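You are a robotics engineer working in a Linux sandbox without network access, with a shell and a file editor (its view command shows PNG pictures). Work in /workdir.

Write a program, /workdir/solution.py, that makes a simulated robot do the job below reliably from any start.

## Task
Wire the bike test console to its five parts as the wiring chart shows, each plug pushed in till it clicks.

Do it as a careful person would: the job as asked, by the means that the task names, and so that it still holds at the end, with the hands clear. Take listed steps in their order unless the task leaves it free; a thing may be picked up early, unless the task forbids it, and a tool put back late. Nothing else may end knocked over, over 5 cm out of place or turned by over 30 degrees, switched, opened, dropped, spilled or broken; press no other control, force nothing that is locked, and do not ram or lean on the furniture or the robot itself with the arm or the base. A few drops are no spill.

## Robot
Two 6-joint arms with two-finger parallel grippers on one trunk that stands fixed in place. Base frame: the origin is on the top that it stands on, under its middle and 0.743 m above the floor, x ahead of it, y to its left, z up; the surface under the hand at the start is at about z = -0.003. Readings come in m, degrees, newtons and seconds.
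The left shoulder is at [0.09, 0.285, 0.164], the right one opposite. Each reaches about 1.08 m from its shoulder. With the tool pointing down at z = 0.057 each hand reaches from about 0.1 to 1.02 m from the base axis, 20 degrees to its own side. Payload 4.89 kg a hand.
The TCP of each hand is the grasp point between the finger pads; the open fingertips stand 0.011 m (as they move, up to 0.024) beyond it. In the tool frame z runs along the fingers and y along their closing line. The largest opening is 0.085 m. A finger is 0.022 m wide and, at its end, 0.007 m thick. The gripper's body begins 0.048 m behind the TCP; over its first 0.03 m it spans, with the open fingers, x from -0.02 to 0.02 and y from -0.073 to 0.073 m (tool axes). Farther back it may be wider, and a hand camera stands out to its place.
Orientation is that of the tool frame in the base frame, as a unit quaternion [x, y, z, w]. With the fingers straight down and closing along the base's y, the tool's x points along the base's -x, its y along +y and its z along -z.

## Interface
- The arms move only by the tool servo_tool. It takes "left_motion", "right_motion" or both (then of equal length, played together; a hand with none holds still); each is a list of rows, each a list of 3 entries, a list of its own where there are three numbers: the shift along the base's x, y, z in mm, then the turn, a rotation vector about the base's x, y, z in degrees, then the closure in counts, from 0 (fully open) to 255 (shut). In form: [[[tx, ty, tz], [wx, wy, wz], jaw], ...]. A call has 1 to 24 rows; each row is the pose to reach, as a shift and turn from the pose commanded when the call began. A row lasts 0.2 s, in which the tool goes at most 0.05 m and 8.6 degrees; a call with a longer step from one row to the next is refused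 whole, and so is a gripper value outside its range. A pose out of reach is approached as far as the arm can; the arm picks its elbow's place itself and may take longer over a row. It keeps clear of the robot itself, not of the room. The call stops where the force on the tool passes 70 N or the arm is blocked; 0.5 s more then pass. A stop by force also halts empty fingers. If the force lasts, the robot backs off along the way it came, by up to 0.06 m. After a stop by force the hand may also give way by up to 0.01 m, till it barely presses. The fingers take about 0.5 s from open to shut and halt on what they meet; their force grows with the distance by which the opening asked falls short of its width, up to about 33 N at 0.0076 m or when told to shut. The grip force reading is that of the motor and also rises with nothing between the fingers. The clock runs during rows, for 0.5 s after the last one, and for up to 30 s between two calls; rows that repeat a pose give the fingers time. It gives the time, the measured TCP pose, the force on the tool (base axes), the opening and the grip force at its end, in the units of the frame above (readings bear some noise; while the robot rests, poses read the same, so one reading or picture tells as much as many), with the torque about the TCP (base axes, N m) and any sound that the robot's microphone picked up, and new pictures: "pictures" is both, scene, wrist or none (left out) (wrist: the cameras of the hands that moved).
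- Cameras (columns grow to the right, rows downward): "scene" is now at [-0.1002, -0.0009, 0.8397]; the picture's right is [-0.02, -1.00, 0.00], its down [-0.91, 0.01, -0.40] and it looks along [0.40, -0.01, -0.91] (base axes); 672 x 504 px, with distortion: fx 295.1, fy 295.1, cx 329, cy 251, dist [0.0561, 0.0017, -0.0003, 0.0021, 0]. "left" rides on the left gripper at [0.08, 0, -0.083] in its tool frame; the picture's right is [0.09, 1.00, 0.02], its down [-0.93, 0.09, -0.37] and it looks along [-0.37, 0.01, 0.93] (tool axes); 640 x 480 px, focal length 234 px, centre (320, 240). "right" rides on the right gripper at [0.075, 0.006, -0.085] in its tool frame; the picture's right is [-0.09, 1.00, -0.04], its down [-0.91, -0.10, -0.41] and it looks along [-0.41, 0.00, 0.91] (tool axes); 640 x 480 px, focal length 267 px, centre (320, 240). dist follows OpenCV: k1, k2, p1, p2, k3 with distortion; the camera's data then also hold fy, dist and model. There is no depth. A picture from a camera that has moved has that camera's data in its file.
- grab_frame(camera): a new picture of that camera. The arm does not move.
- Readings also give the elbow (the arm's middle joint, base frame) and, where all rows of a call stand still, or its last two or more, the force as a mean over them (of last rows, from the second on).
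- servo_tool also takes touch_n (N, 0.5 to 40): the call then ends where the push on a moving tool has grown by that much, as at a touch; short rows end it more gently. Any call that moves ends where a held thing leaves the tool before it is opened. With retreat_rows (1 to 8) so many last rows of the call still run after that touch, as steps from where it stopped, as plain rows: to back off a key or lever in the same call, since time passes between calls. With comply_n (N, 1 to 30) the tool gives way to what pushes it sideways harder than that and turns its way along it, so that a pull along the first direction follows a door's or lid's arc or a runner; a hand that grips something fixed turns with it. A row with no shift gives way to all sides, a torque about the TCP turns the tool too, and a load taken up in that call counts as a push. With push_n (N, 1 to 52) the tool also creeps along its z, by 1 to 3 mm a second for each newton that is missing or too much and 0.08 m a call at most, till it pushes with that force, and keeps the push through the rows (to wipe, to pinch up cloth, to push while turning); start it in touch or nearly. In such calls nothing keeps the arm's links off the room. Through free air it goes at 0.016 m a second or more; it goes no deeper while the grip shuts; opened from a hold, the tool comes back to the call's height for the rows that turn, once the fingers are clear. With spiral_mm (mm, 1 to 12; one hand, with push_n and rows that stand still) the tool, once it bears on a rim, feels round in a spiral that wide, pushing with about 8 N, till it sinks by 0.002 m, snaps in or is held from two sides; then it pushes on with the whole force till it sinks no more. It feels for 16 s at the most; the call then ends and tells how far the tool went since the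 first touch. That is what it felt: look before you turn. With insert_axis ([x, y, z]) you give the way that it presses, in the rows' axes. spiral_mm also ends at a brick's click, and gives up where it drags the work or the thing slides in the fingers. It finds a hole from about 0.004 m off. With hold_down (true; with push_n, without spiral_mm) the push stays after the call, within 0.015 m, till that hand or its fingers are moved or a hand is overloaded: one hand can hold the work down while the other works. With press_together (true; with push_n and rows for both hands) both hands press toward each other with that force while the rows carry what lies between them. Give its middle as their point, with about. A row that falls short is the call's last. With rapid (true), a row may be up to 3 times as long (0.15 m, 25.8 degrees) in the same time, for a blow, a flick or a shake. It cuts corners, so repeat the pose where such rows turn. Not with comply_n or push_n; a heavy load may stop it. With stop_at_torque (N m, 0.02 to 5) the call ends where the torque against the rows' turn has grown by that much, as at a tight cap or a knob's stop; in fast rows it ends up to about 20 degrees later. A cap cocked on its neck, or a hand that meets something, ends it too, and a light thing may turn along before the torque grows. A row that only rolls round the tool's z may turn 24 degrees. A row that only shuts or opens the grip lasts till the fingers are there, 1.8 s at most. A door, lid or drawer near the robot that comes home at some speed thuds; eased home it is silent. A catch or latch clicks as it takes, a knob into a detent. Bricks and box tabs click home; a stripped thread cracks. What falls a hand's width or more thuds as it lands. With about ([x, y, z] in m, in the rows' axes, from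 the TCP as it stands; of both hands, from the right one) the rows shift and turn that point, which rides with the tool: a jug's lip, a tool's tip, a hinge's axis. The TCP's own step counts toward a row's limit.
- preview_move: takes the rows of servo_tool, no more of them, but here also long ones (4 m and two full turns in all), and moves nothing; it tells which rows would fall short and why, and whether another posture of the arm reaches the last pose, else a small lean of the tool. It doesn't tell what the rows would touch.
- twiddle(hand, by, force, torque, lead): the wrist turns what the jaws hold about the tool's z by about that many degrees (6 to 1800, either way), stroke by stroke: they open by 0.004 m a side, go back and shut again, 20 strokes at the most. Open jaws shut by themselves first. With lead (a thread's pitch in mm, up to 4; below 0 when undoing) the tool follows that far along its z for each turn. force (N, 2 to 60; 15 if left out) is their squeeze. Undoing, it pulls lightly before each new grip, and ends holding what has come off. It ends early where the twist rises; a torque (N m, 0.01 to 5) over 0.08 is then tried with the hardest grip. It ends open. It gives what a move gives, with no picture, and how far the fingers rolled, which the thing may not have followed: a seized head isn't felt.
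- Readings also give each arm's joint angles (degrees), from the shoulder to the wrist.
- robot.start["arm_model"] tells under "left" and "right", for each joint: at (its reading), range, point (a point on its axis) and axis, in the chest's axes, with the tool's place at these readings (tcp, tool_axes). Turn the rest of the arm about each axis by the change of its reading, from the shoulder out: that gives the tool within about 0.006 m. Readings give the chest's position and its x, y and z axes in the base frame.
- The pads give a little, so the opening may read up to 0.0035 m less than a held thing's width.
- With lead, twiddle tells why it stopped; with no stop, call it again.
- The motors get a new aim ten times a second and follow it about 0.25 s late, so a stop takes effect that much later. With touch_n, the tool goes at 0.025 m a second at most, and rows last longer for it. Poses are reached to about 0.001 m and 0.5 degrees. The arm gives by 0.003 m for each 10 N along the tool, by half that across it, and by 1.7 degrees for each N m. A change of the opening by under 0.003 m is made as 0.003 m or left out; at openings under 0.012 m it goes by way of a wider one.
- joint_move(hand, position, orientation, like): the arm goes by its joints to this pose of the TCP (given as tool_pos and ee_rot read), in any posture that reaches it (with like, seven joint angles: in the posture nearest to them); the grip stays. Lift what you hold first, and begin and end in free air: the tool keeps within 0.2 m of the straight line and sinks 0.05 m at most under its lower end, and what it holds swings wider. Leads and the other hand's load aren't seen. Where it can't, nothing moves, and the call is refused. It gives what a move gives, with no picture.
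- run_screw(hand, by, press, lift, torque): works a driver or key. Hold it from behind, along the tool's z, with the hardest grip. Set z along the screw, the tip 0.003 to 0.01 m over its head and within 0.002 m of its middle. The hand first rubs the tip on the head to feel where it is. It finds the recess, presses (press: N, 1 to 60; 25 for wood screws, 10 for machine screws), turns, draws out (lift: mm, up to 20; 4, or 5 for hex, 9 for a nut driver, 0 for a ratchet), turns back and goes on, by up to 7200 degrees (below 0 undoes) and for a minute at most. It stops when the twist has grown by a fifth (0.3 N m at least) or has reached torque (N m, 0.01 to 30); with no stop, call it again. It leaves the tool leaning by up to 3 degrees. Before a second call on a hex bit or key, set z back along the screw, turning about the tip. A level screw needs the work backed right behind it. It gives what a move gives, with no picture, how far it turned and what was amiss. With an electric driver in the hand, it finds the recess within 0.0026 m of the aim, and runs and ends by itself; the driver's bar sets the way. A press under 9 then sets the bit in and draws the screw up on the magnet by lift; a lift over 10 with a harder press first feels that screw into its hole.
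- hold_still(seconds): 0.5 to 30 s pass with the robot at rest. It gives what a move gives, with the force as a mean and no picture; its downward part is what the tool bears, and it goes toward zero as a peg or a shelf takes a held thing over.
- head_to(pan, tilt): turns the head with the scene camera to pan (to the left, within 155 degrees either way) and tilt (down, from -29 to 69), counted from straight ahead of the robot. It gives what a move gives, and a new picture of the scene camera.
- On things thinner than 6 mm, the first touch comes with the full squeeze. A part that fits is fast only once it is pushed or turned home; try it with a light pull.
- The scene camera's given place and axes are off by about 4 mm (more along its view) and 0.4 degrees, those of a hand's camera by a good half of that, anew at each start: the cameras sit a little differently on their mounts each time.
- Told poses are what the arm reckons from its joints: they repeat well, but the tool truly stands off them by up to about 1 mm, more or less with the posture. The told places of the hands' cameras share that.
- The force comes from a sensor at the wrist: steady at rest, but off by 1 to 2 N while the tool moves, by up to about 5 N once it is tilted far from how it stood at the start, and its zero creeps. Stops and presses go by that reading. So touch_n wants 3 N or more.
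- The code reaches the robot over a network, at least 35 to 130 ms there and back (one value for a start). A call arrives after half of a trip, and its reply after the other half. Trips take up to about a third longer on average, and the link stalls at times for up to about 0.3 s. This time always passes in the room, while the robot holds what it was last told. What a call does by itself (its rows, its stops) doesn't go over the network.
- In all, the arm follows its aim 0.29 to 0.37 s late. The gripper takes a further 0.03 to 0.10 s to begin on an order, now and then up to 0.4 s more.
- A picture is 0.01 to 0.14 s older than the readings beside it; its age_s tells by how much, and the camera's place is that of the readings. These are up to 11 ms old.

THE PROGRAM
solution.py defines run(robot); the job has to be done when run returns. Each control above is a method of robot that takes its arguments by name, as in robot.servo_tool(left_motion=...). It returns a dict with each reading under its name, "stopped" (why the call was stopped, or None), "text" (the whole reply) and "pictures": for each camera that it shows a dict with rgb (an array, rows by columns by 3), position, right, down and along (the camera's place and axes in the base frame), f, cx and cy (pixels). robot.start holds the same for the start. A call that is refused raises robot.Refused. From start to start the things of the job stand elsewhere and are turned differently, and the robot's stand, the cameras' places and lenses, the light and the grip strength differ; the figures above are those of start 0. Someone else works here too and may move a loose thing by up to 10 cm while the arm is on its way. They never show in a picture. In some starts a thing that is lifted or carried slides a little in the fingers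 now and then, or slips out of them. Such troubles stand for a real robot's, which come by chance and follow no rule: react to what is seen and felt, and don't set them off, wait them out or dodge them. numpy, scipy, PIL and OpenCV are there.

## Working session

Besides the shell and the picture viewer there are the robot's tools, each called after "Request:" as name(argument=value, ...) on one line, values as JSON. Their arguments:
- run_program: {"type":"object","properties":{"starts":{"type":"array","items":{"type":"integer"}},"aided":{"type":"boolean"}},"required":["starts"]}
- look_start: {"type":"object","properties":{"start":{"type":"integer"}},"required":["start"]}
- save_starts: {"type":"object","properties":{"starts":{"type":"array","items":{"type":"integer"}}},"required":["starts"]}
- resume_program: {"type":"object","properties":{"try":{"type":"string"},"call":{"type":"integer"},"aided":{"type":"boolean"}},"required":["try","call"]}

Start 0 reads:
clock: 0.0
left_tool_pos: [0.6297, 0.4103, 0.3468]
left_ee_rot: [0.0, 1.0, -0.001, 0.0]
left_contact_force: [0.0, 0.0, 0.0]
left_moment: [0.0, 0.0, 0.0]
left_finger_gap: 0.0851
left_grip_force: 0.1
left_joint angles: [-12.7, 8.3, 0.0, 81.0, 89.4, 89.9, -12.7]
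left_elbow: [0.1222, 0.4269, 0.585]
right_tool_pos: [0.4693, -0.0737, 0.3978]
right_ee_rot: [0.0, 1.0, 0.0, 0.001]
right_contact_force: [0.0, 0.0, 0.0]
right_moment: [0.0, 0.0, 0.0]
right_finger_gap: 0.0851
right_grip_force: 0.3
right_joint angles: [25.8, 4.1, 0.0, 78.3, 82.5, 90.0, 25.8]
right_elbow: [0.0841, -0.4001, 0.5881]
chest position: [0.0001, 0.0, 0.1639]
chest axes: [[1.0, -0.0003, 0.0], [0.0003, 1.0, 0.0], [0.0, 0.0, 1.0]]
head pan, tilt: [-0.9, 66.1]
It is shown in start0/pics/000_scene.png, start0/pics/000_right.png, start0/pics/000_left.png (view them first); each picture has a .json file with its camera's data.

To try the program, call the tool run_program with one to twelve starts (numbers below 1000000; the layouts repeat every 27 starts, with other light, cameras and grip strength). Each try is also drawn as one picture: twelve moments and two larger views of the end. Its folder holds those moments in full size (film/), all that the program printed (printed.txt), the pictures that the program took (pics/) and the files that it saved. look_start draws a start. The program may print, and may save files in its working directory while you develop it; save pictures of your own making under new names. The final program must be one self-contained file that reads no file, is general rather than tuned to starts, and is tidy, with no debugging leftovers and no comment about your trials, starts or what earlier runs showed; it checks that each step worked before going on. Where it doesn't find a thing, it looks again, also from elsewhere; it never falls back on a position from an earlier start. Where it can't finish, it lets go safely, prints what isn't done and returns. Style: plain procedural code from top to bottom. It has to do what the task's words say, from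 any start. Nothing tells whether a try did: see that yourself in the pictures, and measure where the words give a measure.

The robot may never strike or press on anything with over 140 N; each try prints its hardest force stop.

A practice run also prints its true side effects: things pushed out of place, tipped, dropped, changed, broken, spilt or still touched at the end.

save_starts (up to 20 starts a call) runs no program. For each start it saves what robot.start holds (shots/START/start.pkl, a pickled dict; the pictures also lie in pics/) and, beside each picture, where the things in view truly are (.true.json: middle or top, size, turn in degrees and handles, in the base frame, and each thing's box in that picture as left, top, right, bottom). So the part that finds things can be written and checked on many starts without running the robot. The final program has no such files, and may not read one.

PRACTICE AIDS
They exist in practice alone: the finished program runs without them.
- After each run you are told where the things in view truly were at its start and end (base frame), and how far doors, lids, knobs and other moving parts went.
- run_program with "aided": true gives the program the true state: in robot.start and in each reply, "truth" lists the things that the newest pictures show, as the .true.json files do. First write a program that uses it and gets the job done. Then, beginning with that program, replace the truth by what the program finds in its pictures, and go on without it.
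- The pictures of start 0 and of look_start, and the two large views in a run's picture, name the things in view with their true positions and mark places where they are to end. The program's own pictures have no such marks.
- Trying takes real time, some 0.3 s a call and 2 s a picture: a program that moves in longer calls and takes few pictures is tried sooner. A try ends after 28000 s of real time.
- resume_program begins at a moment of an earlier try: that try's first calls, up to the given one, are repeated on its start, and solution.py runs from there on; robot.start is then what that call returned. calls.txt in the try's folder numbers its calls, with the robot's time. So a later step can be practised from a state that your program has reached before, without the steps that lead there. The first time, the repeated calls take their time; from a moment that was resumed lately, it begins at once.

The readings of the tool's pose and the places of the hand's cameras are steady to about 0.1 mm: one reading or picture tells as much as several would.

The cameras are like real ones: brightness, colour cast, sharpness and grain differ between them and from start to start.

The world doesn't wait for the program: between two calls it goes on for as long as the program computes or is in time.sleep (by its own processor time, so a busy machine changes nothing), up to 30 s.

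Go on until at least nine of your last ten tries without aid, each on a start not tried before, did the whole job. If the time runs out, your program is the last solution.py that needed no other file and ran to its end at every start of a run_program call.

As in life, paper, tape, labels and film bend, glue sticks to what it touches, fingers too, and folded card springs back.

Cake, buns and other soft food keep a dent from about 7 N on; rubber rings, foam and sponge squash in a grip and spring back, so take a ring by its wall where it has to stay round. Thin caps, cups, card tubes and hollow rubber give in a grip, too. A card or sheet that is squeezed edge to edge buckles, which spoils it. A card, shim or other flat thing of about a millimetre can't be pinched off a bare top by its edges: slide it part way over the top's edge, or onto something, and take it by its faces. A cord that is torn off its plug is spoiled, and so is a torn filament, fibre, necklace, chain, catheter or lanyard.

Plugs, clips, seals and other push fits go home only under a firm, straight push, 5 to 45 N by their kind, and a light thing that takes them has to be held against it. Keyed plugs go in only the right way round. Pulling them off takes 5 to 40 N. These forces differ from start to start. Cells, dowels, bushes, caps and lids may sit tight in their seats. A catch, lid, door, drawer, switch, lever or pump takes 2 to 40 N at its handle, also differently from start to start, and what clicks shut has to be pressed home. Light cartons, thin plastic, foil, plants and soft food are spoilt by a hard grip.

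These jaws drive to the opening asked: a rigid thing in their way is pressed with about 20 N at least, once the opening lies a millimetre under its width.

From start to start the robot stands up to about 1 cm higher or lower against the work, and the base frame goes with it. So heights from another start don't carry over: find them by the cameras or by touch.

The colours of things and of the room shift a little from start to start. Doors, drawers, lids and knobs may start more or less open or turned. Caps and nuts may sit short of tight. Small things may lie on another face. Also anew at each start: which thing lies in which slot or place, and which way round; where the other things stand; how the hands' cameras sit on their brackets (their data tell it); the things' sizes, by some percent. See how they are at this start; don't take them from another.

```bash
cd /workdir && ls -laR . | head -50 && cat start0/pics/*.json; nproc; free -g
```

```text
.:
total 16
drwxr-xr-x  4 agent agent 4096 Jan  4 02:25 .
drwxr-xr-x 22 root  root  4096 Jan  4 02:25 ..
drwxr-xr-x  2 agent agent 4096 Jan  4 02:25 pics
drwxr-xr-x  3 agent agent 4096 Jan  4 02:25 start0

./pics:
total 8
drwxr-xr-x 2 agent agent 4096 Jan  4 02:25 .
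drwxr-xr-x 4 agent agent 4096 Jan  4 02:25 ..

./start0:
total 12
drwxr-xr-x 3 agent agent 4096 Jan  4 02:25 .
drwxr-xr-x 4 agent agent 4096 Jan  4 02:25 ..
drwxr-xr-x 2 agent agent 4096 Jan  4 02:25 pics

./start0/pics:
total 1292
drwxr-xr-x 2 agent agent   4096 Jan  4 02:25 .
drwxr-xr-x 3 agent agent   4096 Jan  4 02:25 ..
-rw-r--r-- 1 agent agent    197 Jan  1  1970 000_left.json
-rw-r--r-- 1 agent agent 375694 Jan  1  1970 000_left.png
-rw-r--r-- 1 agent agent    198 Jan  1  1970 000_right.json
-rw-r--r-- 1 agent agent 413649 Jan  1  1970 000_right.png
-rw-r--r-- 1 agent agent    279 Jan  1  1970 000_scene.json
-rw-r--r-- 1 agent agent 507968 Jan  1  1970 000_scene.png
{"position": [0.5491, 0.4109, 0.4298], "right": [-0.0877, 0.9959, -0.0216], "down": [0.9265, 0.0895, 0.3656], "along": [0.366, 0.012, -0.9305], "f": 233.7, "cx": 320.0, "cy": 240.0, "age_s": 0.021}{"position": [0.3941, -0.0673, 0.4832], "right": [0.0854, 0.9956, 0.039], "down": [0.9073, -0.0939, 0.4098], "along": [0.4118, 0.0004, -0.9113], "f": 267.3, "cx": 320.0, "cy": 240.0, "age_s": 0.021}{"position": [-0.1002, -0.0009, 0.8397], "right": [-0.0154, -0.9999, 0.0], "down": [-0.9143, 0.0141, -0.4047], "along": [0.4047, -0.0062, -0.9144], "f": 295.1, "cx": 329.0, "cy": 251.0, "fy": 295.1, "dist": [0.0561, 0.0017, -0.0003, 0.0021, 0], "model": "radial", "age_s": 0.022}2
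               total        used        free      shared  buff/cache   available
Mem:               3           0           3           0           0           3
Swap:              0           0           0
```

View /workdir/start0/pics/000_scene.png

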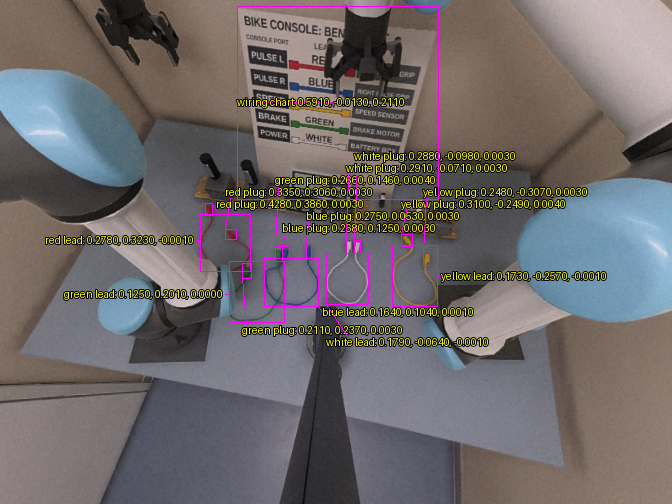

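View /workdir/start0/pics/000_right.png

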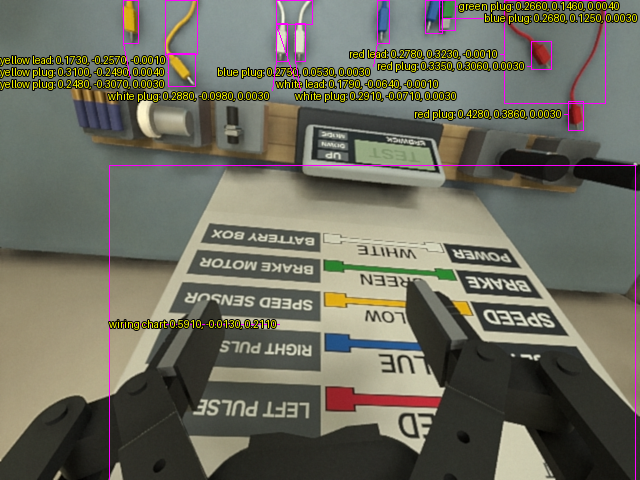

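View /workdir/start0/pics/000_left.png

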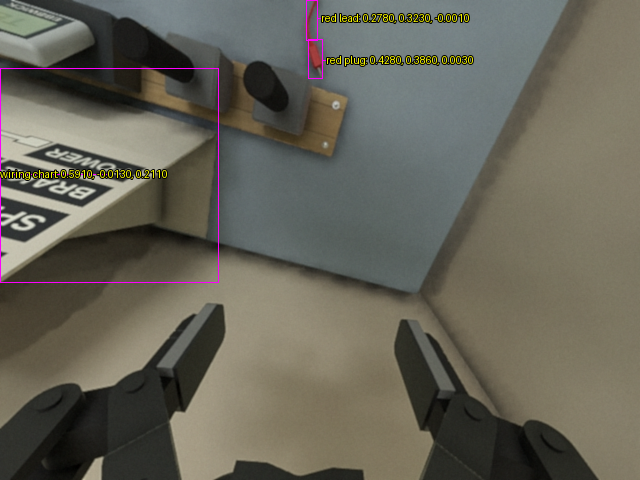

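Request:
save_starts(starts=[0,1,2,3,4,5,6,7,8,9,10,11,12,13])

```text
shots/0: start.pkl, pics/000_scene.true.json, pics/000_right.true.json, pics/000_left.true.json
shots/1: start.pkl, pics/000_scene.true.json, pics/000_right.true.json, pics/000_left.true.json
shots/2: start.pkl, pics/000_scene.true.json, pics/000_right.true.json, pics/000_left.true.json
shots/3: start.pkl, pics/000_scene.true.json, pics/000_right.true.json, pics/000_left.true.json
shots/4: start.pkl, pics/000_scene.true.json, pics/000_right.true.json, pics/000_left.true.json
shots/5: start.pkl, pics/000_scene.true.json, pics/000_right.true.json, pics/000_left.true.json
shots/6: start.pkl, pics/000_scene.true.json, pics/000_right.true.json, pics/000_left.true.json
shots/7: start.pkl, pics/000_scene.true.json, pics/000_right.true.json, pics/000_left.true.json
shots/8: start.pkl, pics/000_scene.true.json, pics/000_right.true.json, pics/000_left.true.json
shots/9: start.pkl, pics/000_scene.true.json, pics/000_right.true.json, pics/000_left.true.json
shots/10: start.pkl, pics/000_scene.true.json, pics/000_right.true.json, pics/000_left.true.json
shots/11: start.pkl, pics/000_scene.true.json, pics/000_right.true.json, pics/000_left.true.json
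shots/12: start.pkl, pics/000_scene.true.json, pics/000_right.true.json, pics/000_left.true.json
shots/13: start.pkl, pics/000_scene.true.json, pics/000_right.true.json, pics/000_left.true.json
```

```bash
cd /workdir && ls -R shots | head -30; ls pics | head; python3 -c "
import cv2, scipy, numpy, PIL, sys; print(sys.version, cv2.__version__, scipy.__version__, numpy.__version__, PIL.__version__)"; pip list 2>/dev/null
```

```text
shots:
0
1
10
11
12
13
2
3
4
5
6
7
8
9

shots/0:
pics
start.pkl

shots/0/pics:
000_left.json
000_left.png
000_left.true.json
000_right.json
000_right.png
000_right.true.json
000_scene.json
000_scene.png
000_scene.true.json
3.13.15 (main, Aug  5 2026, 12:25:43) [GCC 15.3.0] 4.12.0 1.16.1 2.3.5 12.3.0
```

```bash
cd /workdir && cat shots/0/pics/000_scene.true.json; echo; cat shots/0/pics/000_right.true.json; echo; python3 -c "
import pickle
s=pickle.load(open('shots/0/start.pkl','rb'))
for k,v in s.items():
    if k=='pictures':
        for c,p in v.items(): print(c,{a:(b if a!='rgb' else b.shape) for a,b in p.items()})
    else: print(k,repr(v))
"; python3 -c "import matplotlib; print(matplotlib.__version__)"; python3 -c "import mujoco"; python3 -c "import skimage"; python3 -c "import sklearn"; which gcc g++
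```

```text
{"time_s": 0.0, "things": [{"name": "red lead", "centre": [0.278, 0.323, -0.001], "corners": [[0.402, 0.374, 0.003], [0.305, 0.39, -0.001], [0.206, 0.303, -0.001], [0.265, 0.236, -0.001]], "top_z": 0.003, "box": [200, 214, 250, 271]}, {"name": "red plug", "centre": [0.428, 0.386, 0.003], "size": [0.013, 0.013, 0.042], "yaw": -64.0, "tilt": 90, "foot_top_z": [-0.003, 0.01], "box": [205, 203, 212, 215]}, {"name": "red plug", "centre": [0.335, 0.306, 0.003], "size": [0.013, 0.013, 0.042], "yaw": -47.0, "tilt": 90, "foot_top_z": [-0.003, 0.01], "box": [225, 229, 236, 239]}, {"name": "blue lead", "centre": [0.164, 0.104, 0.001], "corners": [[0.247, 0.056, 0.003], [0.206, 0.179, 0.004], [0.116, 0.147, 0.003], [0.135, 0.034, -0.001]], "top_z": 0.004, "box": [264, 258, 318, 306]}, {"name": "blue plug", "centre": [0.268, 0.125, 0.003], "size": [0.013, 0.013, 0.042], "yaw": -104.0, "tilt": 90, "foot_top_z": [-0.003, 0.01], "box": [282, 246, 289, 261]}, {"name": "blue plug", "centre": [0.275, 0.053, 0.003], "size": [0.013, 0.013, 0.042], "yaw": -95.0, "tilt": 90, "foot_top_z": [-0.003, 0.01], "box": [306, 243, 311, 258]}, {"name": "yellow lead", "centre": [0.173, -0.257, -0.001], "corners": [[0.286, -0.264, 0.004], [0.225, -0.211, -0.001], [0.104, -0.245, -0.001], [0.121, -0.316, -0.001]], "top_z": 0.004, "box": [392, 245, 437, 306]}, {"name": "yellow plug", "centre": [0.31, -0.249, 0.004], "size": [0.013, 0.013, 0.042], "yaw": -59.0, "tilt": 90, "foot_top_z": [-0.003, 0.011], "box": [401, 234, 412, 246]}, {"name": "yellow plug", "centre": [0.248, -0.307, 0.003], "size": [0.013, 0.013, 0.042], "yaw": -107.0, "tilt": 90, "foot_top_z": [-0.003, 0.01], "box": [423, 251, 429, 265]}, {"name": "green lead", "centre": [0.125, 0.201, 0.0], "corners": [[0.238, 0.148, 0.005], [0.125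, 0.281, -0.001], [0.062, 0.249, -0.001], [0.141, 0.129, 0.0]], "top_z": 0.005, "box": [229, 261, 284, 322]}, {"name": "green plug", "centre": [0.211, 0.237, 0.003], "size": [0.016, 0.013, 0.041], "yaw": -100.0, "tilt": 90, "foot_top_z": [-0.003, 0.01], "box": [242, 263, 251, 278]}, {"name": "green plug", "centre": [0.266, 0.146, 0.004], "size": [0.016, 0.013, 0.041], "yaw": -94.0, "tilt": 87, "foot_top_z": [-0.004, 0.011], "box": [275, 246, 282, 261]}, {"name": "white lead", "centre": [0.179, -0.064, -0.001], "corners": [[0.265, -0.067, 0.003], [0.164, -0.002, -0.001], [0.107, -0.07, -0.001], [0.175, -0.122, -0.001]], "top_z": 0.003, "box": [326, 253, 368, 304]}, {"name": "white plug", "centre": [0.291, -0.071, 0.003], "size": [0.013, 0.013, 0.037], "yaw": -98.0, "tilt": 90, "foot_top_z": [-0.003, 0.01], "box": [346, 239, 351, 253]}, {"name": "white plug", "centre": [0.288, -0.098, 0.003], "size": [0.013, 0.013, 0.037], "yaw": -104.0, "tilt": 90, "foot_top_z": [-0.003, 0.01], "box": [354, 240, 360, 253]}, {"name": "wiring chart", "centre": [0.591, -0.013, 0.211], "size": [0.45, 0.198, 0.429], "yaw": -101.0, "tilt": 0, "foot_top_z": [-0.003, 0.425], "box": [237, 6, 438, 199]}]}
{"time_s": 0.0, "things": [{"name": "red lead", "centre": [0.278, 0.323, -0.001], "corners": [[0.402, 0.374, 0.003], [0.305, 0.39, -0.001], [0.206, 0.303, -0.001], [0.265, 0.236, -0.001]], "top_z": 0.003, "box": [504, 0, 605, 103]}, {"name": "red plug", "centre": [0.428, 0.386, 0.003], "size": [0.013, 0.013, 0.042], "yaw": -64.0, "tilt": 90, "foot_top_z": [-0.003, 0.01], "box": [568, 101, 583, 130]}, {"name": "red plug", "centre": [0.335, 0.306, 0.003], "size": [0.013, 0.013, 0.042], "yaw": -47.0, "tilt": 90, "foot_top_z": [-0.003, 0.01], "box": [531, 41, 551, 69]}, {"name": "blue lead", "centre":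 [0.164, 0.104, 0.001], "corners": [[0.247, 0.056, 0.003], [0.206, 0.179, 0.004], [0.116, 0.147, 0.003], [0.135, 0.034, -0.001]], "top_z": 0.004}, {"name": "blue plug", "centre": [0.268, 0.125, 0.003], "size": [0.013, 0.013, 0.042], "yaw": -104.0, "tilt": 90, "foot_top_z": [-0.003, 0.01], "box": [425, 0, 442, 33]}, {"name": "blue plug", "centre": [0.275, 0.053, 0.003], "size": [0.013, 0.013, 0.042], "yaw": -95.0, "tilt": 90, "foot_top_z": [-0.003, 0.01], "box": [377, 0, 389, 43]}, {"name": "yellow lead", "centre": [0.173, -0.257, -0.001], "corners": [[0.286, -0.264, 0.004], [0.225, -0.211, -0.001], [0.104, -0.245, -0.001], [0.121, -0.316, -0.001]], "top_z": 0.004, "box": [165, 0, 197, 54]}, {"name": "yellow plug", "centre": [0.31, -0.249, 0.004], "size": [0.013, 0.013, 0.042], "yaw": -59.0, "tilt": 90, "foot_top_z": [-0.003, 0.011], "box": [168, 53, 195, 86]}, {"name": "yellow plug", "centre": [0.248, -0.307, 0.003], "size": [0.013, 0.013, 0.042], "yaw": -107.0, "tilt": 90, "foot_top_z": [-0.003, 0.01], "box": [123, 0, 138, 43]}, {"name": "green lead", "centre": [0.125, 0.201, 0.0], "corners": [[0.238, 0.148, 0.005], [0.125, 0.281, -0.001], [0.062, 0.249, -0.001], [0.141, 0.129, 0.0]], "top_z": 0.005}, {"name": "green plug", "centre": [0.211, 0.237, 0.003], "size": [0.016, 0.013, 0.041], "yaw": -100.0, "tilt": 90, "foot_top_z": [-0.003, 0.01]}, {"name": "green plug", "centre": [0.266, 0.146, 0.004], "size": [0.016, 0.013, 0.041], "yaw": -94.0, "tilt": 87, "foot_top_z": [-0.004, 0.011], "box": [439, 0, 455, 30]}, {"name": "white lead", "centre": [0.179, -0.064, -0.001], "corners": [[0.265, -0.067, 0.003], [0.164, -0.002, -0.001], [0.107, -0.07, -0.001], [0.175, -0.122, -0.001]], "top_z": 0.003, "box": [276, 0, 312, 24]}, {"name": "white plug", "centre": [0.291, -0.071, 0.003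], "size": [0.013, 0.013, 0.037], "yaw": -98.0, "tilt": 90, "foot_top_z": [-0.003, 0.01], "box": [295, 23, 305, 61]}, {"name": "white plug", "centre": [0.288, -0.098, 0.003], "size": [0.013, 0.013, 0.037], "yaw": -104.0, "tilt": 90, "foot_top_z": [-0.003, 0.01], "box": [276, 23, 287, 61]}, {"name": "wiring chart", "centre": [0.591, -0.013, 0.211], "size": [0.45, 0.198, 0.429], "yaw": -101.0, "tilt": 0, "foot_top_z": [-0.003, 0.425], "box": [109, 165, 635, 480]}]}
stopped None
text 'clock: 0.0\nleft_tool_pos: [0.6297, 0.4103, 0.3468]\nleft_ee_rot: [0.0, 1.0, -0.001, 0.0]\nleft_contact_force: [0.0, 0.0, 0.0]\nleft_moment: [0.0, 0.0, 0.0]\nleft_finger_gap: 0.0851\nleft_grip_force: 0.1\nleft_joint angles: [-12.7, 8.3, 0.0, 81.0, 89.4, 89.9, -12.7]\nleft_elbow: [0.1222, 0.4269, 0.585]\nright_tool_pos: [0.4693, -0.0737, 0.3978]\nright_ee_rot: [0.0, 1.0, 0.0, 0.001]\nright_contact_force: [0.0, 0.0, 0.0]\nright_moment: [0.0, 0.0, 0.0]\nright_finger_gap: 0.0851\nright_grip_force: 0.3\nright_joint angles: [25.8, 4.1, 0.0, 78.3, 82.5, 90.0, 25.8]\nright_elbow: [0.0841, -0.4001, 0.5881]\nchest position: [0.0001, 0.0, 0.1639]\nchest axes: [[1.0, -0.0003, 0.0], [0.0003, 1.0, 0.0], [0.0, 0.0, 1.0]]\nhead pan, tilt: [-0.9, 66.1]'
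clock 0.0
left_tool_pos [0.6297, 0.4103, 0.3468]
left_ee_rot [0.0, 1.0, -0.001, 0.0]
left_contact_force [0.0, 0.0, 0.0]
left_moment [0.0, 0.0, 0.0]
left_finger_gap 0.0851
left_grip_force 0.1
left_joint angles [-12.7, 8.3, 0.0, 81.0, 89.4, 89.9, -12.7]
left_elbow [0.1222, 0.4269, 0.585]
right_tool_pos [0.4693, -0.0737, 0.3978]
right_ee_rot [0.0, 1.0, 0.0, 0.001]
right_contact_force [0.0, 0.0, 0.0]
right_moment [0.0, 0.0, 0.0]
right_finger_gap 0.0851
right_grip_force 0.3
right_joint angles [25.8, 4.1, 0.0, 78.3, 82.5, 90.0, 25.8]
right_elbow [0.0841, -0.4001, 0.5881]
chest position [0.0001, 0.0, 0.1639]
chest axes [[1.0, -0.0003, 0.0], [0.0003, 1.0, 0.0], [0.0, 0.0, 1.0]]
head pan, tilt [-0.9, 66.1]
scene {'position': array([-0.1002, -0.0009,  0.8397]), 'right': array([-0.0154, -0.9999,  0.    ]), 'down': array([-0.9143,  0.0141, -0.4047]), 'along': array([ 0.4047, -0.0062, -0.9144]), 'f': 295.1, 'cx': 329.0, 'cy': 251.0, 'fy': 295.1, 'dist': array([ 0.0561,  0.0017, -0.0003,  0.0021,  0.    ]), 'model': 'radial', 'age_s': 0.022, 'rgb': (504, 672, 3)}
right {'position': array([ 0.3941, -0.0673,  0.4832]), 'right': array([0.0854, 0.9956, 0.039 ]), 'down': array([ 0.9073, -0.0939,  0.4098]), 'along': array([ 4.118e-01,  4.000e-04, -9.113e-01]), 'f': 267.3, 'cx': 320.0, 'cy': 240.0, 'age_s': 0.021, 'rgb': (480, 640, 3)}
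left {'position': array([0.5491, 0.4109, 0.4298]), 'right': array([-0.0877,  0.9959, -0.0216]), 'down': array([0.9265, 0.0895, 0.3656]), 'along': array([ 0.366 ,  0.012 , -0.9305]), 'f': 233.7, 'cx': 320.0, 'cy': 240.0, 'age_s': 0.021, 'rgb': (480, 640, 3)}
arm_model {'left': {'at': [-12.67, 8.33, 0.0, 81.03, 89.36, 89.95, -12.7], 'range': [[-170.0, 170.0], [-95.0, 112.0], [0.0, 0.0], [2.0, 164.0], [-66.0, 273.0], [-170.0, 170.0], [-175.0, 175.0]], 'point': [[0.06, 0.42, 0.0], [0.0903, 0.2854, 0.0], [0.0903, 0.2854, 0.0], [0.1216, 0.4267, 0.4206], [0.504, 0.5127, 0.4249], [0.5319, 0.3888, 0.4249], [0.6295, 0.4106, 0.3249]], 'axis': [[0.0, 0.0, -1.0], [-0.2194, 0.9756, 0.0], [0.0, 0.0, 0.0], [-0.2194, 0.9756, 0.0], [0.2194, -0.9756, 0.0], [0.9756, 0.2194, -0.0001], [-0.0002, 0.0009, 1.0]], 'slides': [False, False, False, False, False, False, False], 'tcp': [0.6295, 0.4105, 0.1829], 'tool_axes': [[-1.0, 0.0004, -0.0002], [0.0004, 1.0, -0.0009], [0.0002, -0.0009, -1.0]]}, 'right': {'at': [25.79, 4.12, 0.0, 78.28, 82.46, 90.01, 25.81], 'range': [[-170.0, 170.0], [-95.0, 112.0], [0.0, 0.0], [2.0, 164.0], [-66.0, 273.0], [-170.0, 170.0], [-175.0, 175.0]], 'point': [[0.06, -0.42, 0.0], [0.0, -0.2957, 0.0], [0.0, -0.2957, 0.0], [0.0844, -0.4004, 0.4239], [0.4343, -0.2314, 0.4758], [0.379, -0.117, 0.4758], [0.4692, -0.0735, 0.3759]], 'axis': [[0.0, 0.0, 1.0], [-0.4351, 0.9004, 0.0], [0.0, 0.0, 0.0], [-0.4351, 0.9004, 0.0], [0.4351, -0.9004, 0.0], [-0.9004, -0.4351, -0.001], [0.001, 0.0003, -1.0]], 'slides': [False, False, False, False, False, False, False], 'tcp': [0.4693, -0.0735, 0.2339], 'tool_axes': [[-1.0, 0.0004, -0.001], [0.0004, 1.0, 0.0003], [0.001, 0.0003, -1.0]]}}Traceback (most recent call last):
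  File "<string>", line 1, in <module>
    import matplotlib; print(matplotlib.__version__)
    ^^^^^^^^^^^^^^^^^
ModuleNotFoundError: No module named 'matplotlib'
Traceback (most recent call last):
  File "<string>", line 1, in <module>
    import skimage
ModuleNotFoundError: No module named 'skimage'
Traceback (most recent call last):
  File "<string>", line 1, in <module>
    import sklearn
ModuleNotFoundError: No module named 'sklearn'
which: no gcc in (/usr/local/sbin:/usr/local/bin:/usr/sbin:/usr/bin:/sbin:/bin)
which: no g++ in (/usr/local/sbin:/usr/local/bin:/usr/sbin:/usr/bin:/sbin:/bin)
```

```bash
cd /workdir && mkdir -p view && python3 -c "
import cv2, numpy as np
im=cv2.imread('shots/0/pics/000_scene.png')
cv2.imwrite('view/a.png',cv2.resize(im[0:340,160:500],None,fx=4,fy=4,interpolation=cv2.INTER_CUBIC))
ims=[cv2.imread(f'shots/{i}/pics/000_scene.png')[0:360,130:530] for i in range(1,13)]
cv2.imwrite('view/b.png',np.vstack([np.hstack(ims[i*4:i*4+4]) for i in range(3)]))
"
```

```text
(no output)
```

View /workdir/view/a.png

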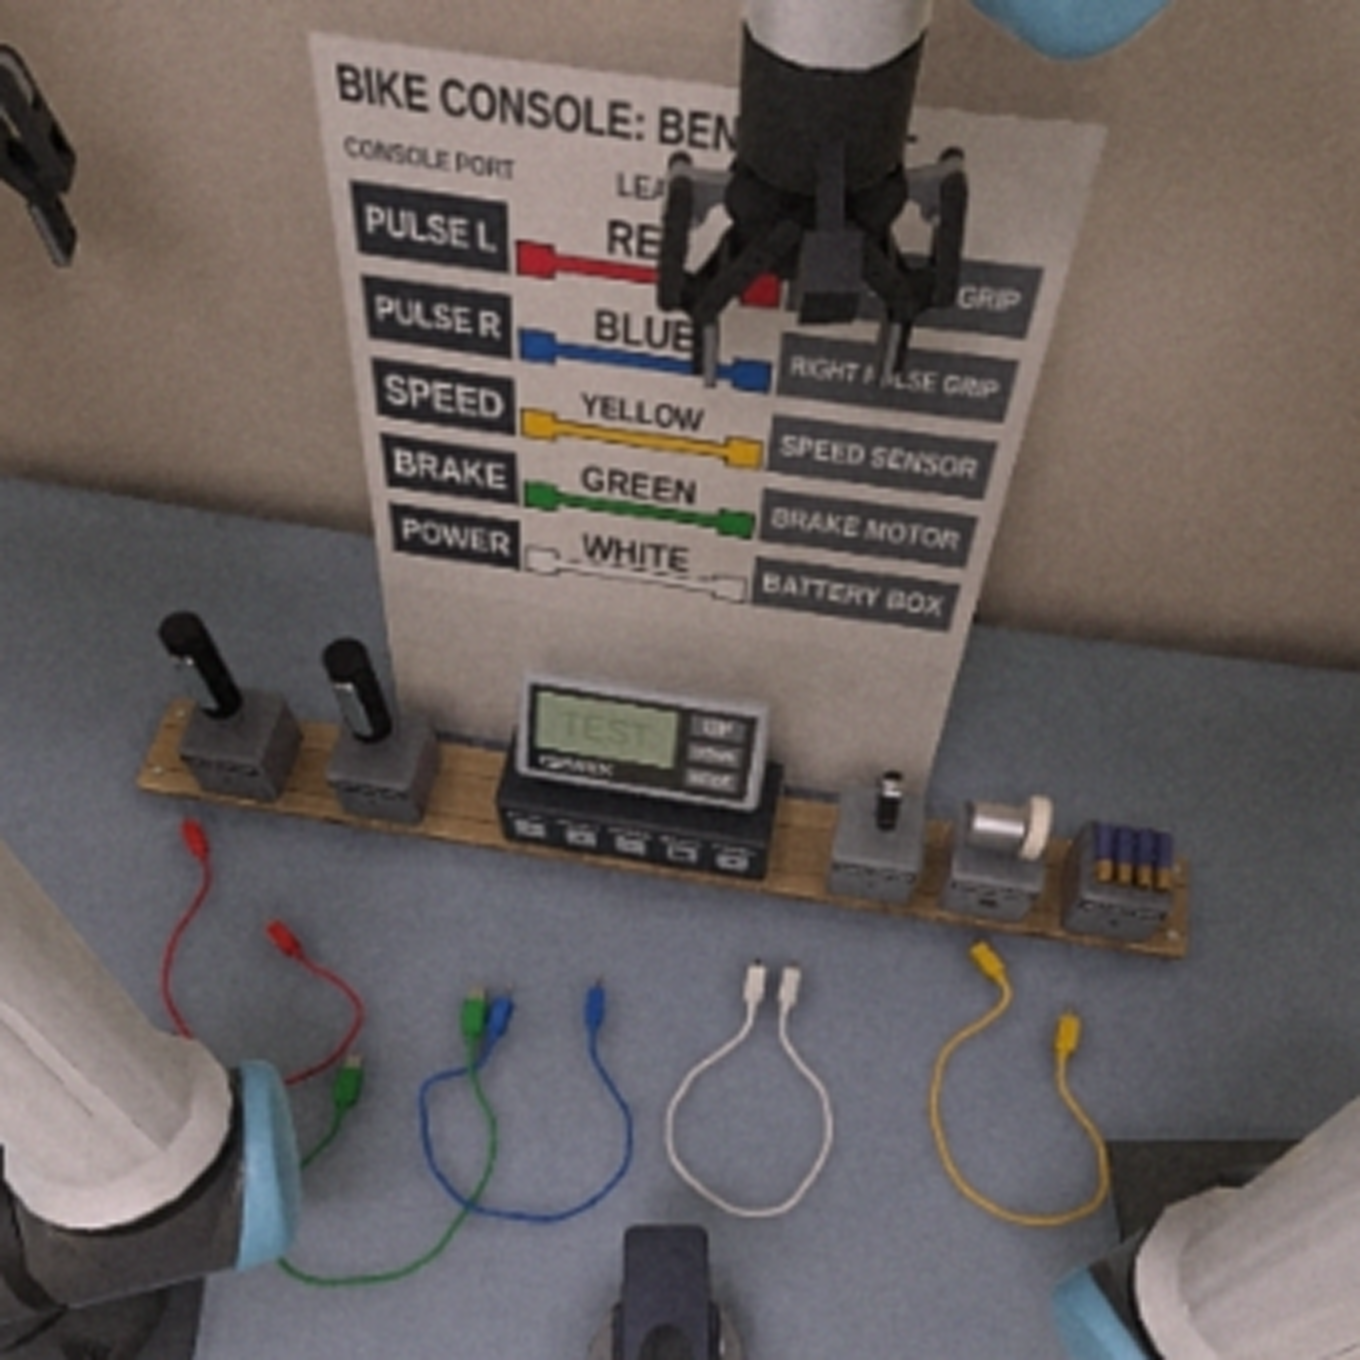

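View /workdir/view/b.png

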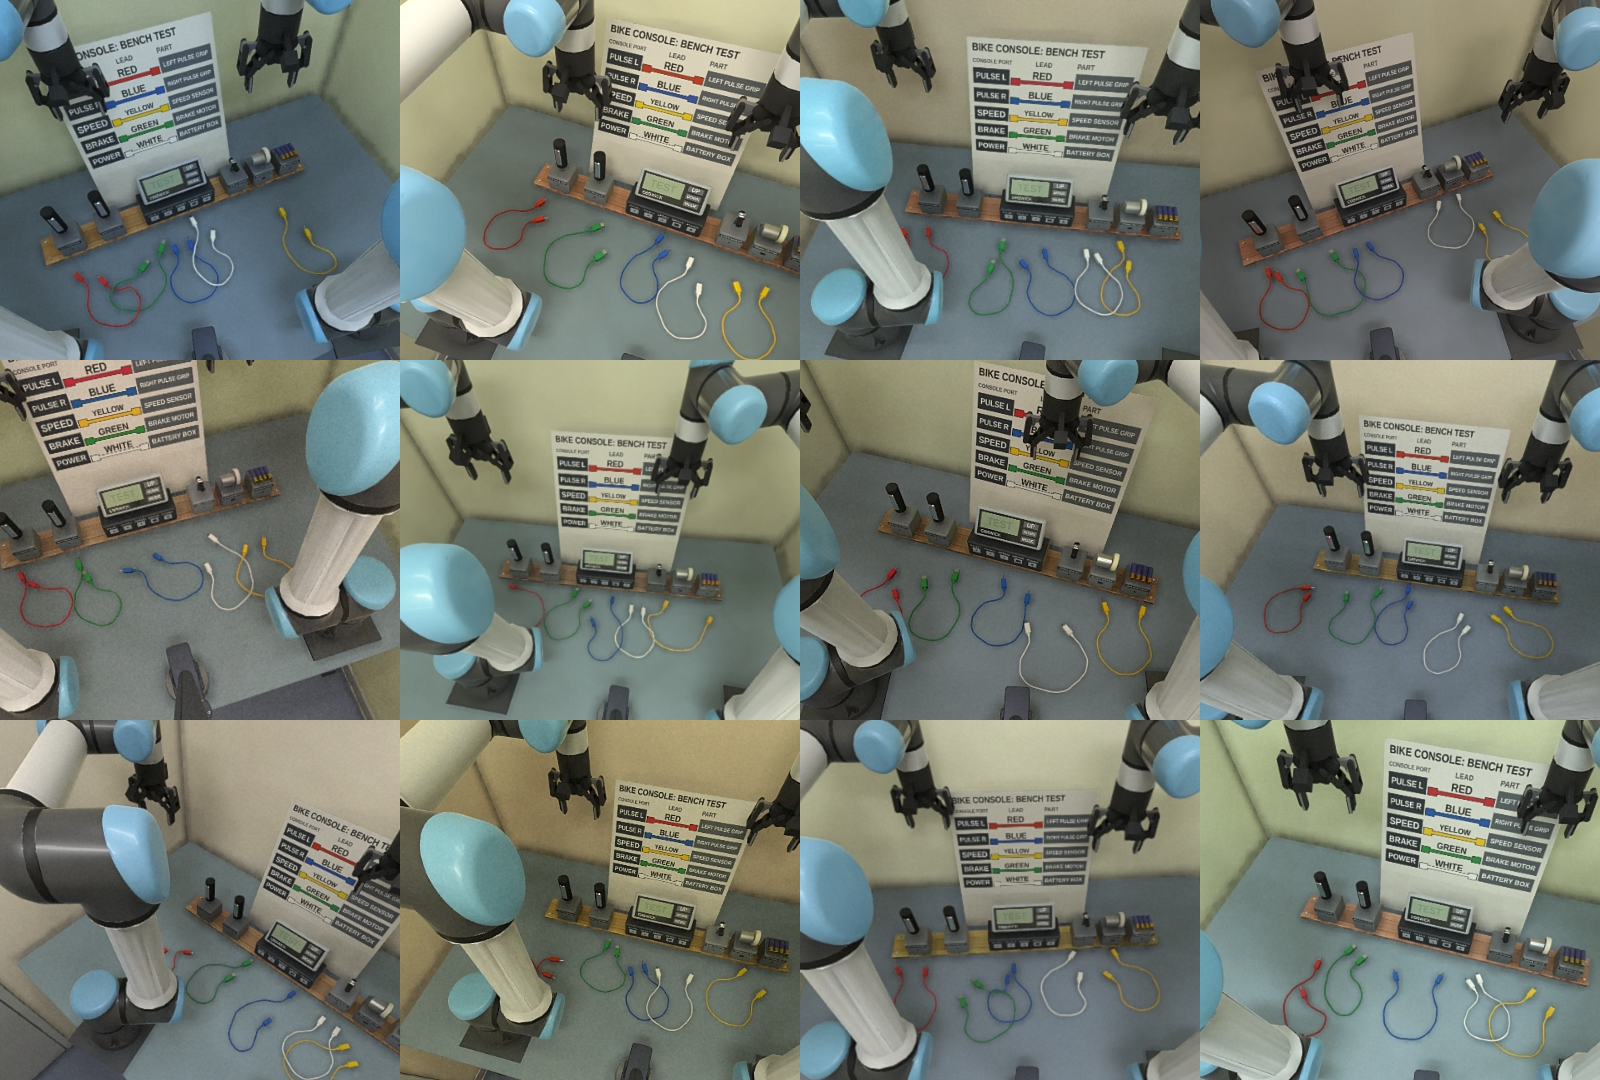

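```bash
cd /workdir && cat > dev.py <<'EOF'
import numpy as np, cv2, json, pickle
def loadpic(path):
    d=json.load(open(path.replace('.png','.json')))
    d={k:(np.array(v,float) if isinstance(v,list) else v) for k,v in d.items()}
    d['rgb']=cv2.imread(path)[:,:,::-1].copy()
    return d
def Rm(p): return np.array([p['right'],p['down'],p['along']],float)
def project(p,P):
    P=np.asarray(P,float); c=(P-p['position'])@Rm(p).T
    x=c[...,0]/c[...,2]; y=c[...,1]/c[...,2]
    if p.get('dist') is not None:
        k1,k2,p1,p2,k3=p['dist']; r2=x*x+y*y; k=1+k1*r2+k2*r2*r2+k3*r2**3
        x,y=x*k+2*p1*x*y+p2*(r2+2*x*x), y*k+p1*(r2+2*y*y)+2*p2*x*y
    return np.stack([p['cx']+p['f']*x,p['cy']+p.get('fy',p['f'])*y],-1)
def ray(p,uv):
    uv=np.asarray(uv,float)
    K=np.array([[p['f'],0,p['cx']],[0,p.get('fy',p['f']),p['cy']],[0,0,1]])
    n=cv2.undistortPoints(uv.reshape(-1,1,2),K,np.array(p.get('dist',np.zeros(5)),float)).reshape(uv.shape)
    return np.concatenate([n,np.ones(n.shape[:-1]+(1,))],-1)@Rm(p)
def onz(p,uv,z):
    d=ray(p,uv); t=(z-p['position'][2])/d[...,2]
    return p['position']+d*t[...,None]
def tri(obs):
    A=np.zeros((3,3));b=np.zeros(3)
    for p,uv in obs:
        d=ray(p,uv); d/=np.linalg.norm(d); M=np.eye(3)-np.outer(d,d); A+=M; b+=M@p['position']
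    X=np.linalg.solve(A,b)
    return X,[np.round(project(p,X)-uv,1) for p,uv in obs]
EOF
python3 -c "
from dev import *
np.set_printoptions(precision=4,suppress=True)
p=loadpic('shots/0/pics/000_scene.png')
for uv in [(140,790),(1187,955),(1190,858),(170,700)]:
    print(onz(p,np.array([160+uv[0]/4,uv[1]/4]),0.005))
for uv in [(510,835),(765,878),(200,790),(1150,935)]:
    print(onz(p,np.array([160+uv[0]/4,uv[1]/4]),0.012))
for i in range(14):
    s=pickle.load(open(f'shots/{i}/start.pkl','rb'))
    t=json.load(open(f'shots/{i}/pics/000_scene.true.json'))['things']
    c=[x for x in t if x['name']=='wiring chart'][0]
    print(i,c['centre'],c['size'],c['yaw'],c['foot_top_z'],s['left_tool_pos'],s['right_tool_pos'],s['head pan, tilt'],s['pictures']['scene']['position'],[s['pictures'][k]['f'] for k in ('scene','left','right')], s['chest position'])
    print('   ',[(x['name'][0],x['size'],x['tilt']) for x in t if 'plug' in x['name']])
"

```

```text
[0.4703 0.436  0.005 ]
[ 0.3047 -0.4044  0.005 ]
[ 0.3916 -0.4228  0.005 ]
[0.562  0.4251 0.005 ]
[0.4192 0.1269 0.012 ]
[ 0.3758 -0.0797  0.012 ]
[0.4653 0.3838 0.012 ]
[ 0.3191 -0.3761  0.012 ]
0 [0.591, -0.013, 0.211] [0.45, 0.198, 0.429] -101.0 [-0.003, 0.425] [0.6297, 0.4103, 0.3468] [0.4693, -0.0737, 0.3978] [-0.9, 66.1] [-0.1002 -0.0009  0.8397] [295.1, 233.7, 267.3] [0.0001, 0.0, 0.1639]
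    [('r', [0.013, 0.013, 0.042], 90), ('r', [0.013, 0.013, 0.042], 90), ('b', [0.013, 0.013, 0.042], 90), ('b', [0.013, 0.013, 0.042], 90), ('y', [0.013, 0.013, 0.042], 90), ('y', [0.013, 0.013, 0.042], 90), ('g', [0.016, 0.013, 0.041], 90), ('g', [0.016, 0.013, 0.041], 87), ('w', [0.013, 0.013, 0.037], 90), ('w', [0.013, 0.013, 0.037], 90)]
1 [0.656, 0.044, 0.195] [0.423, 0.186, 0.403] -77.0 [-0.006, 0.396] [0.5318, 0.1786, 0.3482] [0.509, -0.2354, 0.3745] [-11.1, 64.7] [-0.0995 -0.0118  0.8413] [318.7, 224.0, 230.1] [-0.0001, 0.0, 0.1641]
    [('r', [0.014, 0.014, 0.043], 90), ('r', [0.014, 0.014, 0.043], 90), ('b', [0.014, 0.014, 0.043], 90), ('b', [0.014, 0.014, 0.043], 90), ('y', [0.014, 0.014, 0.043], 90), ('y', [0.014, 0.014, 0.043], 90), ('g', [0.017, 0.014, 0.042], 90), ('g', [0.017, 0.014, 0.042], 90), ('w', [0.014, 0.014, 0.039], 90), ('w', [0.014, 0.014, 0.039], 90)]
2 [0.692, 0.085, 0.196] [0.418, 0.184, 0.398] -93.0 [-0.003, 0.395] [0.4913, 0.2707, 0.3359] [0.4618, -0.1107, 0.3666] [18.8, 60.0] [-0.0963  0.0217  0.8465] [342.8, 265.6, 233.8] [-0.0, 0.0001, 0.1642]
    [('r', [0.014, 0.014, 0.043], 90), ('r', [0.014, 0.014, 0.043], 90), ('b', [0.014, 0.014, 0.043], 90), ('b', [0.014, 0.014, 0.043], 90), ('y', [0.014, 0.014, 0.043], 90), ('y', [0.014, 0.014, 0.043], 90), ('g', [0.017, 0.014, 0.042], 90), ('g', [0.017, 0.014, 0.042], 90), ('w', [0.014, 0.014, 0.039], 90), ('w', [0.014, 0.014, 0.039], 90)]
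3 [0.659, 0.081, 0.203] [0.43, 0.19, 0.41] -85.0 [-0.002, 0.408] [0.6038, 0.436, 0.3226] [0.4511, -0.1457, 0.4005] [12.5, 61.4] [-0.096   0.0143  0.8448] [318.3, 263.5, 241.8] [0.0001, -0.0, 0.1641]
    [('r', [0.014, 0.014, 0.043], 90), ('r', [0.014, 0.014, 0.043], 90), ('b', [0.014, 0.014, 0.043], 90), ('b', [0.014, 0.014, 0.043], 90), ('y', [0.014, 0.014, 0.043], 90), ('y', [0.014, 0.014, 0.043], 90), ('g', [0.017, 0.014, 0.042], 90), ('g', [0.017, 0.014, 0.042], 90), ('w', [0.014, 0.014, 0.039], 90), ('w', [0.014, 0.014, 0.039], 88)]
4 [0.649, -0.014, 0.192] [0.406, 0.179, 0.386] -76.0 [-0.001, 0.385] [0.5582, 0.0584, 0.3523] [0.4857, -0.4307, 0.3112] [-10.3, 63.1] [-0.0974 -0.0115  0.843 ] [304.7, 253.1, 235.8] [-0.0001, 0.0001, 0.1641]
    [('r', [0.013, 0.013, 0.042], 90), ('r', [0.013, 0.013, 0.042], 90), ('b', [0.013, 0.013, 0.042], 90), ('b', [0.013, 0.013, 0.042], 90), ('y', [0.013, 0.013, 0.042], 90), ('y', [0.013, 0.013, 0.042], 90), ('g', [0.016, 0.013, 0.041], 90), ('g', [0.016, 0.013, 0.041], 90), ('w', [0.013, 0.013, 0.037], 90), ('w', [0.013, 0.013, 0.037], 90)]
5 [0.668, -0.017, 0.198] [0.431, 0.19, 0.411] -90.0 [-0.007, 0.403] [0.6159, 0.235, 0.3222] [0.6082, -0.2912, 0.3419] [-17.1, 68.8] [-0.1061 -0.0166  0.837 ] [328.9, 230.6, 229.8] [0.0001, 0.0, 0.1639]
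    [('r', [0.013, 0.013, 0.041], 90), ('r', [0.013, 0.013, 0.041], 90), ('b', [0.013, 0.013, 0.041], 90), ('b', [0.013, 0.013, 0.041], 90), ('y', [0.013, 0.013, 0.041], 90), ('y', [0.013, 0.013, 0.041], 90), ('g', [0.016, 0.013, 0.04], 90), ('g', [0.016, 0.013, 0.04], 90), ('w', [0.013, 0.013, 0.037], 90), ('w', [0.013, 0.013, 0.037], 90)]
6 [0.66, 0.09, 0.208] [0.445, 0.196, 0.424] -87.0 [-0.004, 0.42] [0.4849, 0.4226, 0.4069] [0.5563, -0.0714, 0.3694] [10.4, 60.7] [-0.0946  0.012   0.8457] [261.1, 245.7, 260.0] [-0.0001, 0.0001, 0.1642]
    [('r', [0.013, 0.013, 0.042], 90), ('b', [0.013, 0.013, 0.042], 90), ('b', [0.013, 0.013, 0.042], 90), ('y', [0.013, 0.013, 0.042], 90), ('y', [0.013, 0.013, 0.042], 90), ('g', [0.016, 0.013, 0.041], 90), ('g', [0.016, 0.013, 0.041], 90), ('w', [0.013, 0.013, 0.038], 90), ('w', [0.013, 0.013, 0.038], 90)]
7 [0.644, -0.047, 0.198] [0.426, 0.188, 0.406] -106.0 [-0.005, 0.401] [0.517, 0.5152, 0.3883] [0.5583, -0.054, 0.3107] [3.4, 63.2] [-0.0959  0.0037  0.8415] [340.0, 226.4, 264.7] [0.0001, -0.0, 0.1641]
    [('r', [0.014, 0.014, 0.043], 90), ('r', [0.014, 0.014, 0.043], 90), ('b', [0.014, 0.014, 0.043], 90), ('b', [0.014, 0.014, 0.043], 90), ('y', [0.014, 0.014, 0.043], 90), ('y', [0.014, 0.014, 0.043], 90), ('g', [0.017, 0.014, 0.042], 90), ('g', [0.017, 0.014, 0.042], 90), ('w', [0.014, 0.014, 0.039], 90), ('w', [0.014, 0.014, 0.039], 90)]
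8 [0.705, -0.03, 0.198] [0.421, 0.185, 0.401] -99.0 [-0.002, 0.399] [0.5271, 0.1924, 0.3523] [0.4983, -0.2571, 0.3637] [1.0, 60.0] [-0.0927  0.0012  0.8466] [288.8, 270.1, 219.8] [0.0, 0.0, 0.164]
    [('r', [0.014, 0.014, 0.043], 90), ('r', [0.014, 0.014, 0.043], 90), ('b', [0.014, 0.014, 0.043], 90), ('b', [0.014, 0.014, 0.043], 90), ('y', [0.014, 0.014, 0.043], 90), ('y', [0.014, 0.014, 0.043], 90), ('g', [0.017, 0.014, 0.042], 90), ('g', [0.017, 0.014, 0.042], 90), ('w', [0.014, 0.014, 0.039], 90), ('w', [0.014, 0.014, 0.039], 90)]
9 [0.649, 0.032, 0.19] [0.406, 0.179, 0.386] -102.0 [-0.003, 0.383] [0.5555, 0.5505, 0.3365] [0.4699, -0.0674, 0.3907] [28.3, 57.7] [-0.0985  0.0332  0.8493] [302.3, 265.8, 261.8] [0.0001, -0.0, 0.1641]
    [('r', [0.013, 0.013, 0.041], 90), ('r', [0.013, 0.013, 0.041], 90), ('b', [0.013, 0.013, 0.041], 90), ('b', [0.013, 0.013, 0.041], 90), ('y', [0.013, 0.013, 0.041], 88), ('y', [0.013, 0.013, 0.041], 90), ('g', [0.016, 0.013, 0.04], 90), ('g', [0.016, 0.013, 0.04], 90), ('w', [0.013, 0.013, 0.037], 90), ('w', [0.013, 0.013, 0.037], 90)]
10 [0.652, 0.046, 0.188] [0.397, 0.175, 0.378] -91.0 [-0.001, 0.377] [0.5992, 0.3169, 0.3403] [0.5723, -0.185, 0.3614] [15.2, 62.9] [-0.0984  0.0167  0.8431] [279.2, 252.6, 224.2] [-0.0001, 0.0001, 0.164]
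    [('r', [0.014, 0.014, 0.044], 90), ('r', [0.014, 0.014, 0.044], 90), ('b', [0.014, 0.014, 0.044], 90), ('b', [0.014, 0.014, 0.044], 90), ('y', [0.014, 0.014, 0.044], 90), ('y', [0.014, 0.014, 0.044], 90), ('g', [0.017, 0.014, 0.043], 90), ('g', [0.017, 0.014, 0.043], 90), ('w', [0.014, 0.014, 0.039], 88), ('w', [0.014, 0.014, 0.039], 90)]
11 [0.664, 0.043, 0.183] [0.397, 0.175, 0.378] -84.0 [-0.006, 0.373] [0.6394, 0.2918, 0.3208] [0.5316, -0.1788, 0.3578] [3.6, 60.4] [-0.0933  0.0041  0.846 ] [314.3, 227.1, 255.1] [-0.0, 0.0, 0.1641]
    [('r', [0.014, 0.014, 0.043], 90), ('r', [0.014, 0.014, 0.043], 90), ('b', [0.014, 0.014, 0.043], 87), ('b', [0.014, 0.014, 0.043], 90), ('y', [0.014, 0.014, 0.043], 90), ('y', [0.014, 0.014, 0.043], 90), ('g', [0.016, 0.014, 0.042], 90), ('g', [0.016, 0.014, 0.042], 87), ('w', [0.014, 0.014, 0.038], 90), ('w', [0.014, 0.014, 0.038], 90)]
12 [0.646, -0.043, 0.202] [0.437, 0.192, 0.416] -101.0 [-0.006, 0.41] [0.507, 0.2426, 0.4039] [0.5645, -0.2152, 0.3314] [5.4, 61.5] [-0.0948  0.0062  0.8447] [342.4, 249.6, 241.2] [-0.0, -0.0001, 0.164]
    [('r', [0.013, 0.013, 0.041], 90), ('r', [0.013, 0.013, 0.041], 90), ('b', [0.013, 0.013, 0.041], 90), ('b', [0.013, 0.013, 0.041], 90), ('y', [0.013, 0.013, 0.041], 90), ('y', [0.013, 0.013, 0.041], 90), ('g', [0.016, 0.013, 0.04], 90), ('g', [0.016, 0.013, 0.04], 90), ('w', [0.013, 0.013, 0.037], 90), ('w', [0.013, 0.013, 0.037], 90)]
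13 [0.618, 0.004, 0.186] [0.409, 0.18, 0.39] -76.0 [-0.009, 0.381] [0.5585, 0.0513, 0.3198] [0.5352, -0.3719, 0.3958] [-4.5, 66.1] [-0.1004 -0.0046  0.8397] [281.0, 221.5, 240.0] [-0.0, -0.0001, 0.1638]
    [('r', [0.013, 0.013, 0.041], 90), ('r', [0.013, 0.013, 0.041], 90), ('b', [0.013, 0.013, 0.041], 90), ('b', [0.013, 0.013, 0.041], 90), ('y', [0.013, 0.013, 0.041], 90), ('y', [0.013, 0.013, 0.041], 90), ('g', [0.016, 0.013, 0.041], 90), ('g', [0.016, 0.013, 0.041], 90), ('w', [0.013, 0.013, 0.037], 90), ('w', [0.013, 0.013, 0.037], 88)]
```

```bash
cd /workdir && cat > solution.py <<'EOF'
import numpy as np
from scipy.spatial.transform import Rotation as Rot
DOWN=np.diag([-1.,1,-1])
S={}
def ori(yaw,lean=0):
    return Rot.from_euler('z',yaw,degrees=True).as_matrix()@Rot.from_euler('y',-lean,degrees=True).as_matrix()@DOWN
def go(robot,hand,p,R,jaw=0,pictures='none',step=0.04):
    r=S['r']
    p0=np.array(r[hand+'_tool_pos']); R0=Rot.from_quat(r[hand+'_ee_rot']).as_matrix()
    d=np.array(p)-p0; w=Rot.from_matrix(R@R0.T).as_rotvec(degrees=True)
    n=int(max(1,np.ceil(np.linalg.norm(d)/step),np.ceil(np.linalg.norm(w)/8)))
    rows=[[list(d*1000*(i+1)/n),list(w*(i+1)/n),jaw] for i in range(n)]
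    rows+=rows[-1:]*2
    r=robot.servo_tool(**{hand+'_motion':rows},pictures=pictures)
    S['r']=r
    print(hand,np.round(p,4),r[hand+'_tool_pos'],r['stopped'],r[hand+'_joint angles'],r[hand+'_finger_gap'],r['clock'])
    return r
def run(robot):
    S['r']=robot.start
    print(dir(robot))
    yaw=-11.2
    n=np.array([np.cos(np.radians(yaw)),np.sin(np.radians(yaw)),0]); l=np.array([-n[1],n[0],0]); z=np.array([0,0,1.])
    c=np.array([0.3975,0.0236,0])
    go(robot,'left',[0.4,0.42,0.33],ori(yaw),pictures='none')
    go(robot,'right',c-0.1*n+0.25*z,ori(yaw),pictures='wrist')
    r=go(robot,'right',c-0.08*n+0.07*z,ori(yaw,20),pictures='both')
    print(r['text'])
    go(robot,'right',c-0.04*n+0.06*z,ori(yaw,30),pictures='wrist')
    go(robot,'right',c-0.04*n+0.06*z-0.06*l,ori(yaw,30),pictures='wrist')
    go(robot,'right',c-0.04*n+0.06*z-0.2*l,ori(yaw,30),pictures='wrist')
    go(robot,'right',c-0.04*n+0.06*z-0.29*l,ori(yaw,20),pictures='both')
    go(robot,'right',c-0.05*n+0.06*z-0.38*l,ori(yaw,10),pictures='both')
    go(robot,'right',[0.29,-0.085,0.05],ori(0,0),pictures='wrist')
    go(robot,'right',[0.3,-0.3,0.25],ori(0,0),pictures='wrist')
    go(robot,'left',c-0.04*n+0.06*z+0.34*l,ori(yaw,20),pictures='both')
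    go(robot,'left',c-0.04*n+0.06*z+0.22*l,ori(yaw,20),pictures='wrist')
    go(robot,'left',c-0.04*n+0.06*z+0.06*l,ori(yaw,30),pictures='wrist')
    go(robot,'left',[0.267,0.135,0.04],ori(0,0),pictures='wrist')
    for j in (100,150,180,200,220,255):
        go(robot,'left',[0.267,0.135,0.06],ori(0,0),jaw=j,pictures='wrist' if j in(150,200,255) else 'none')
    go(robot,'left',[0.3,0.2,0.2],ori(-70,0),pictures='wrist')
    go(robot,'left',[0.33,0.25,0.1],ori(-80,30),pictures='both')
EOF
```

```text
(no output)
```

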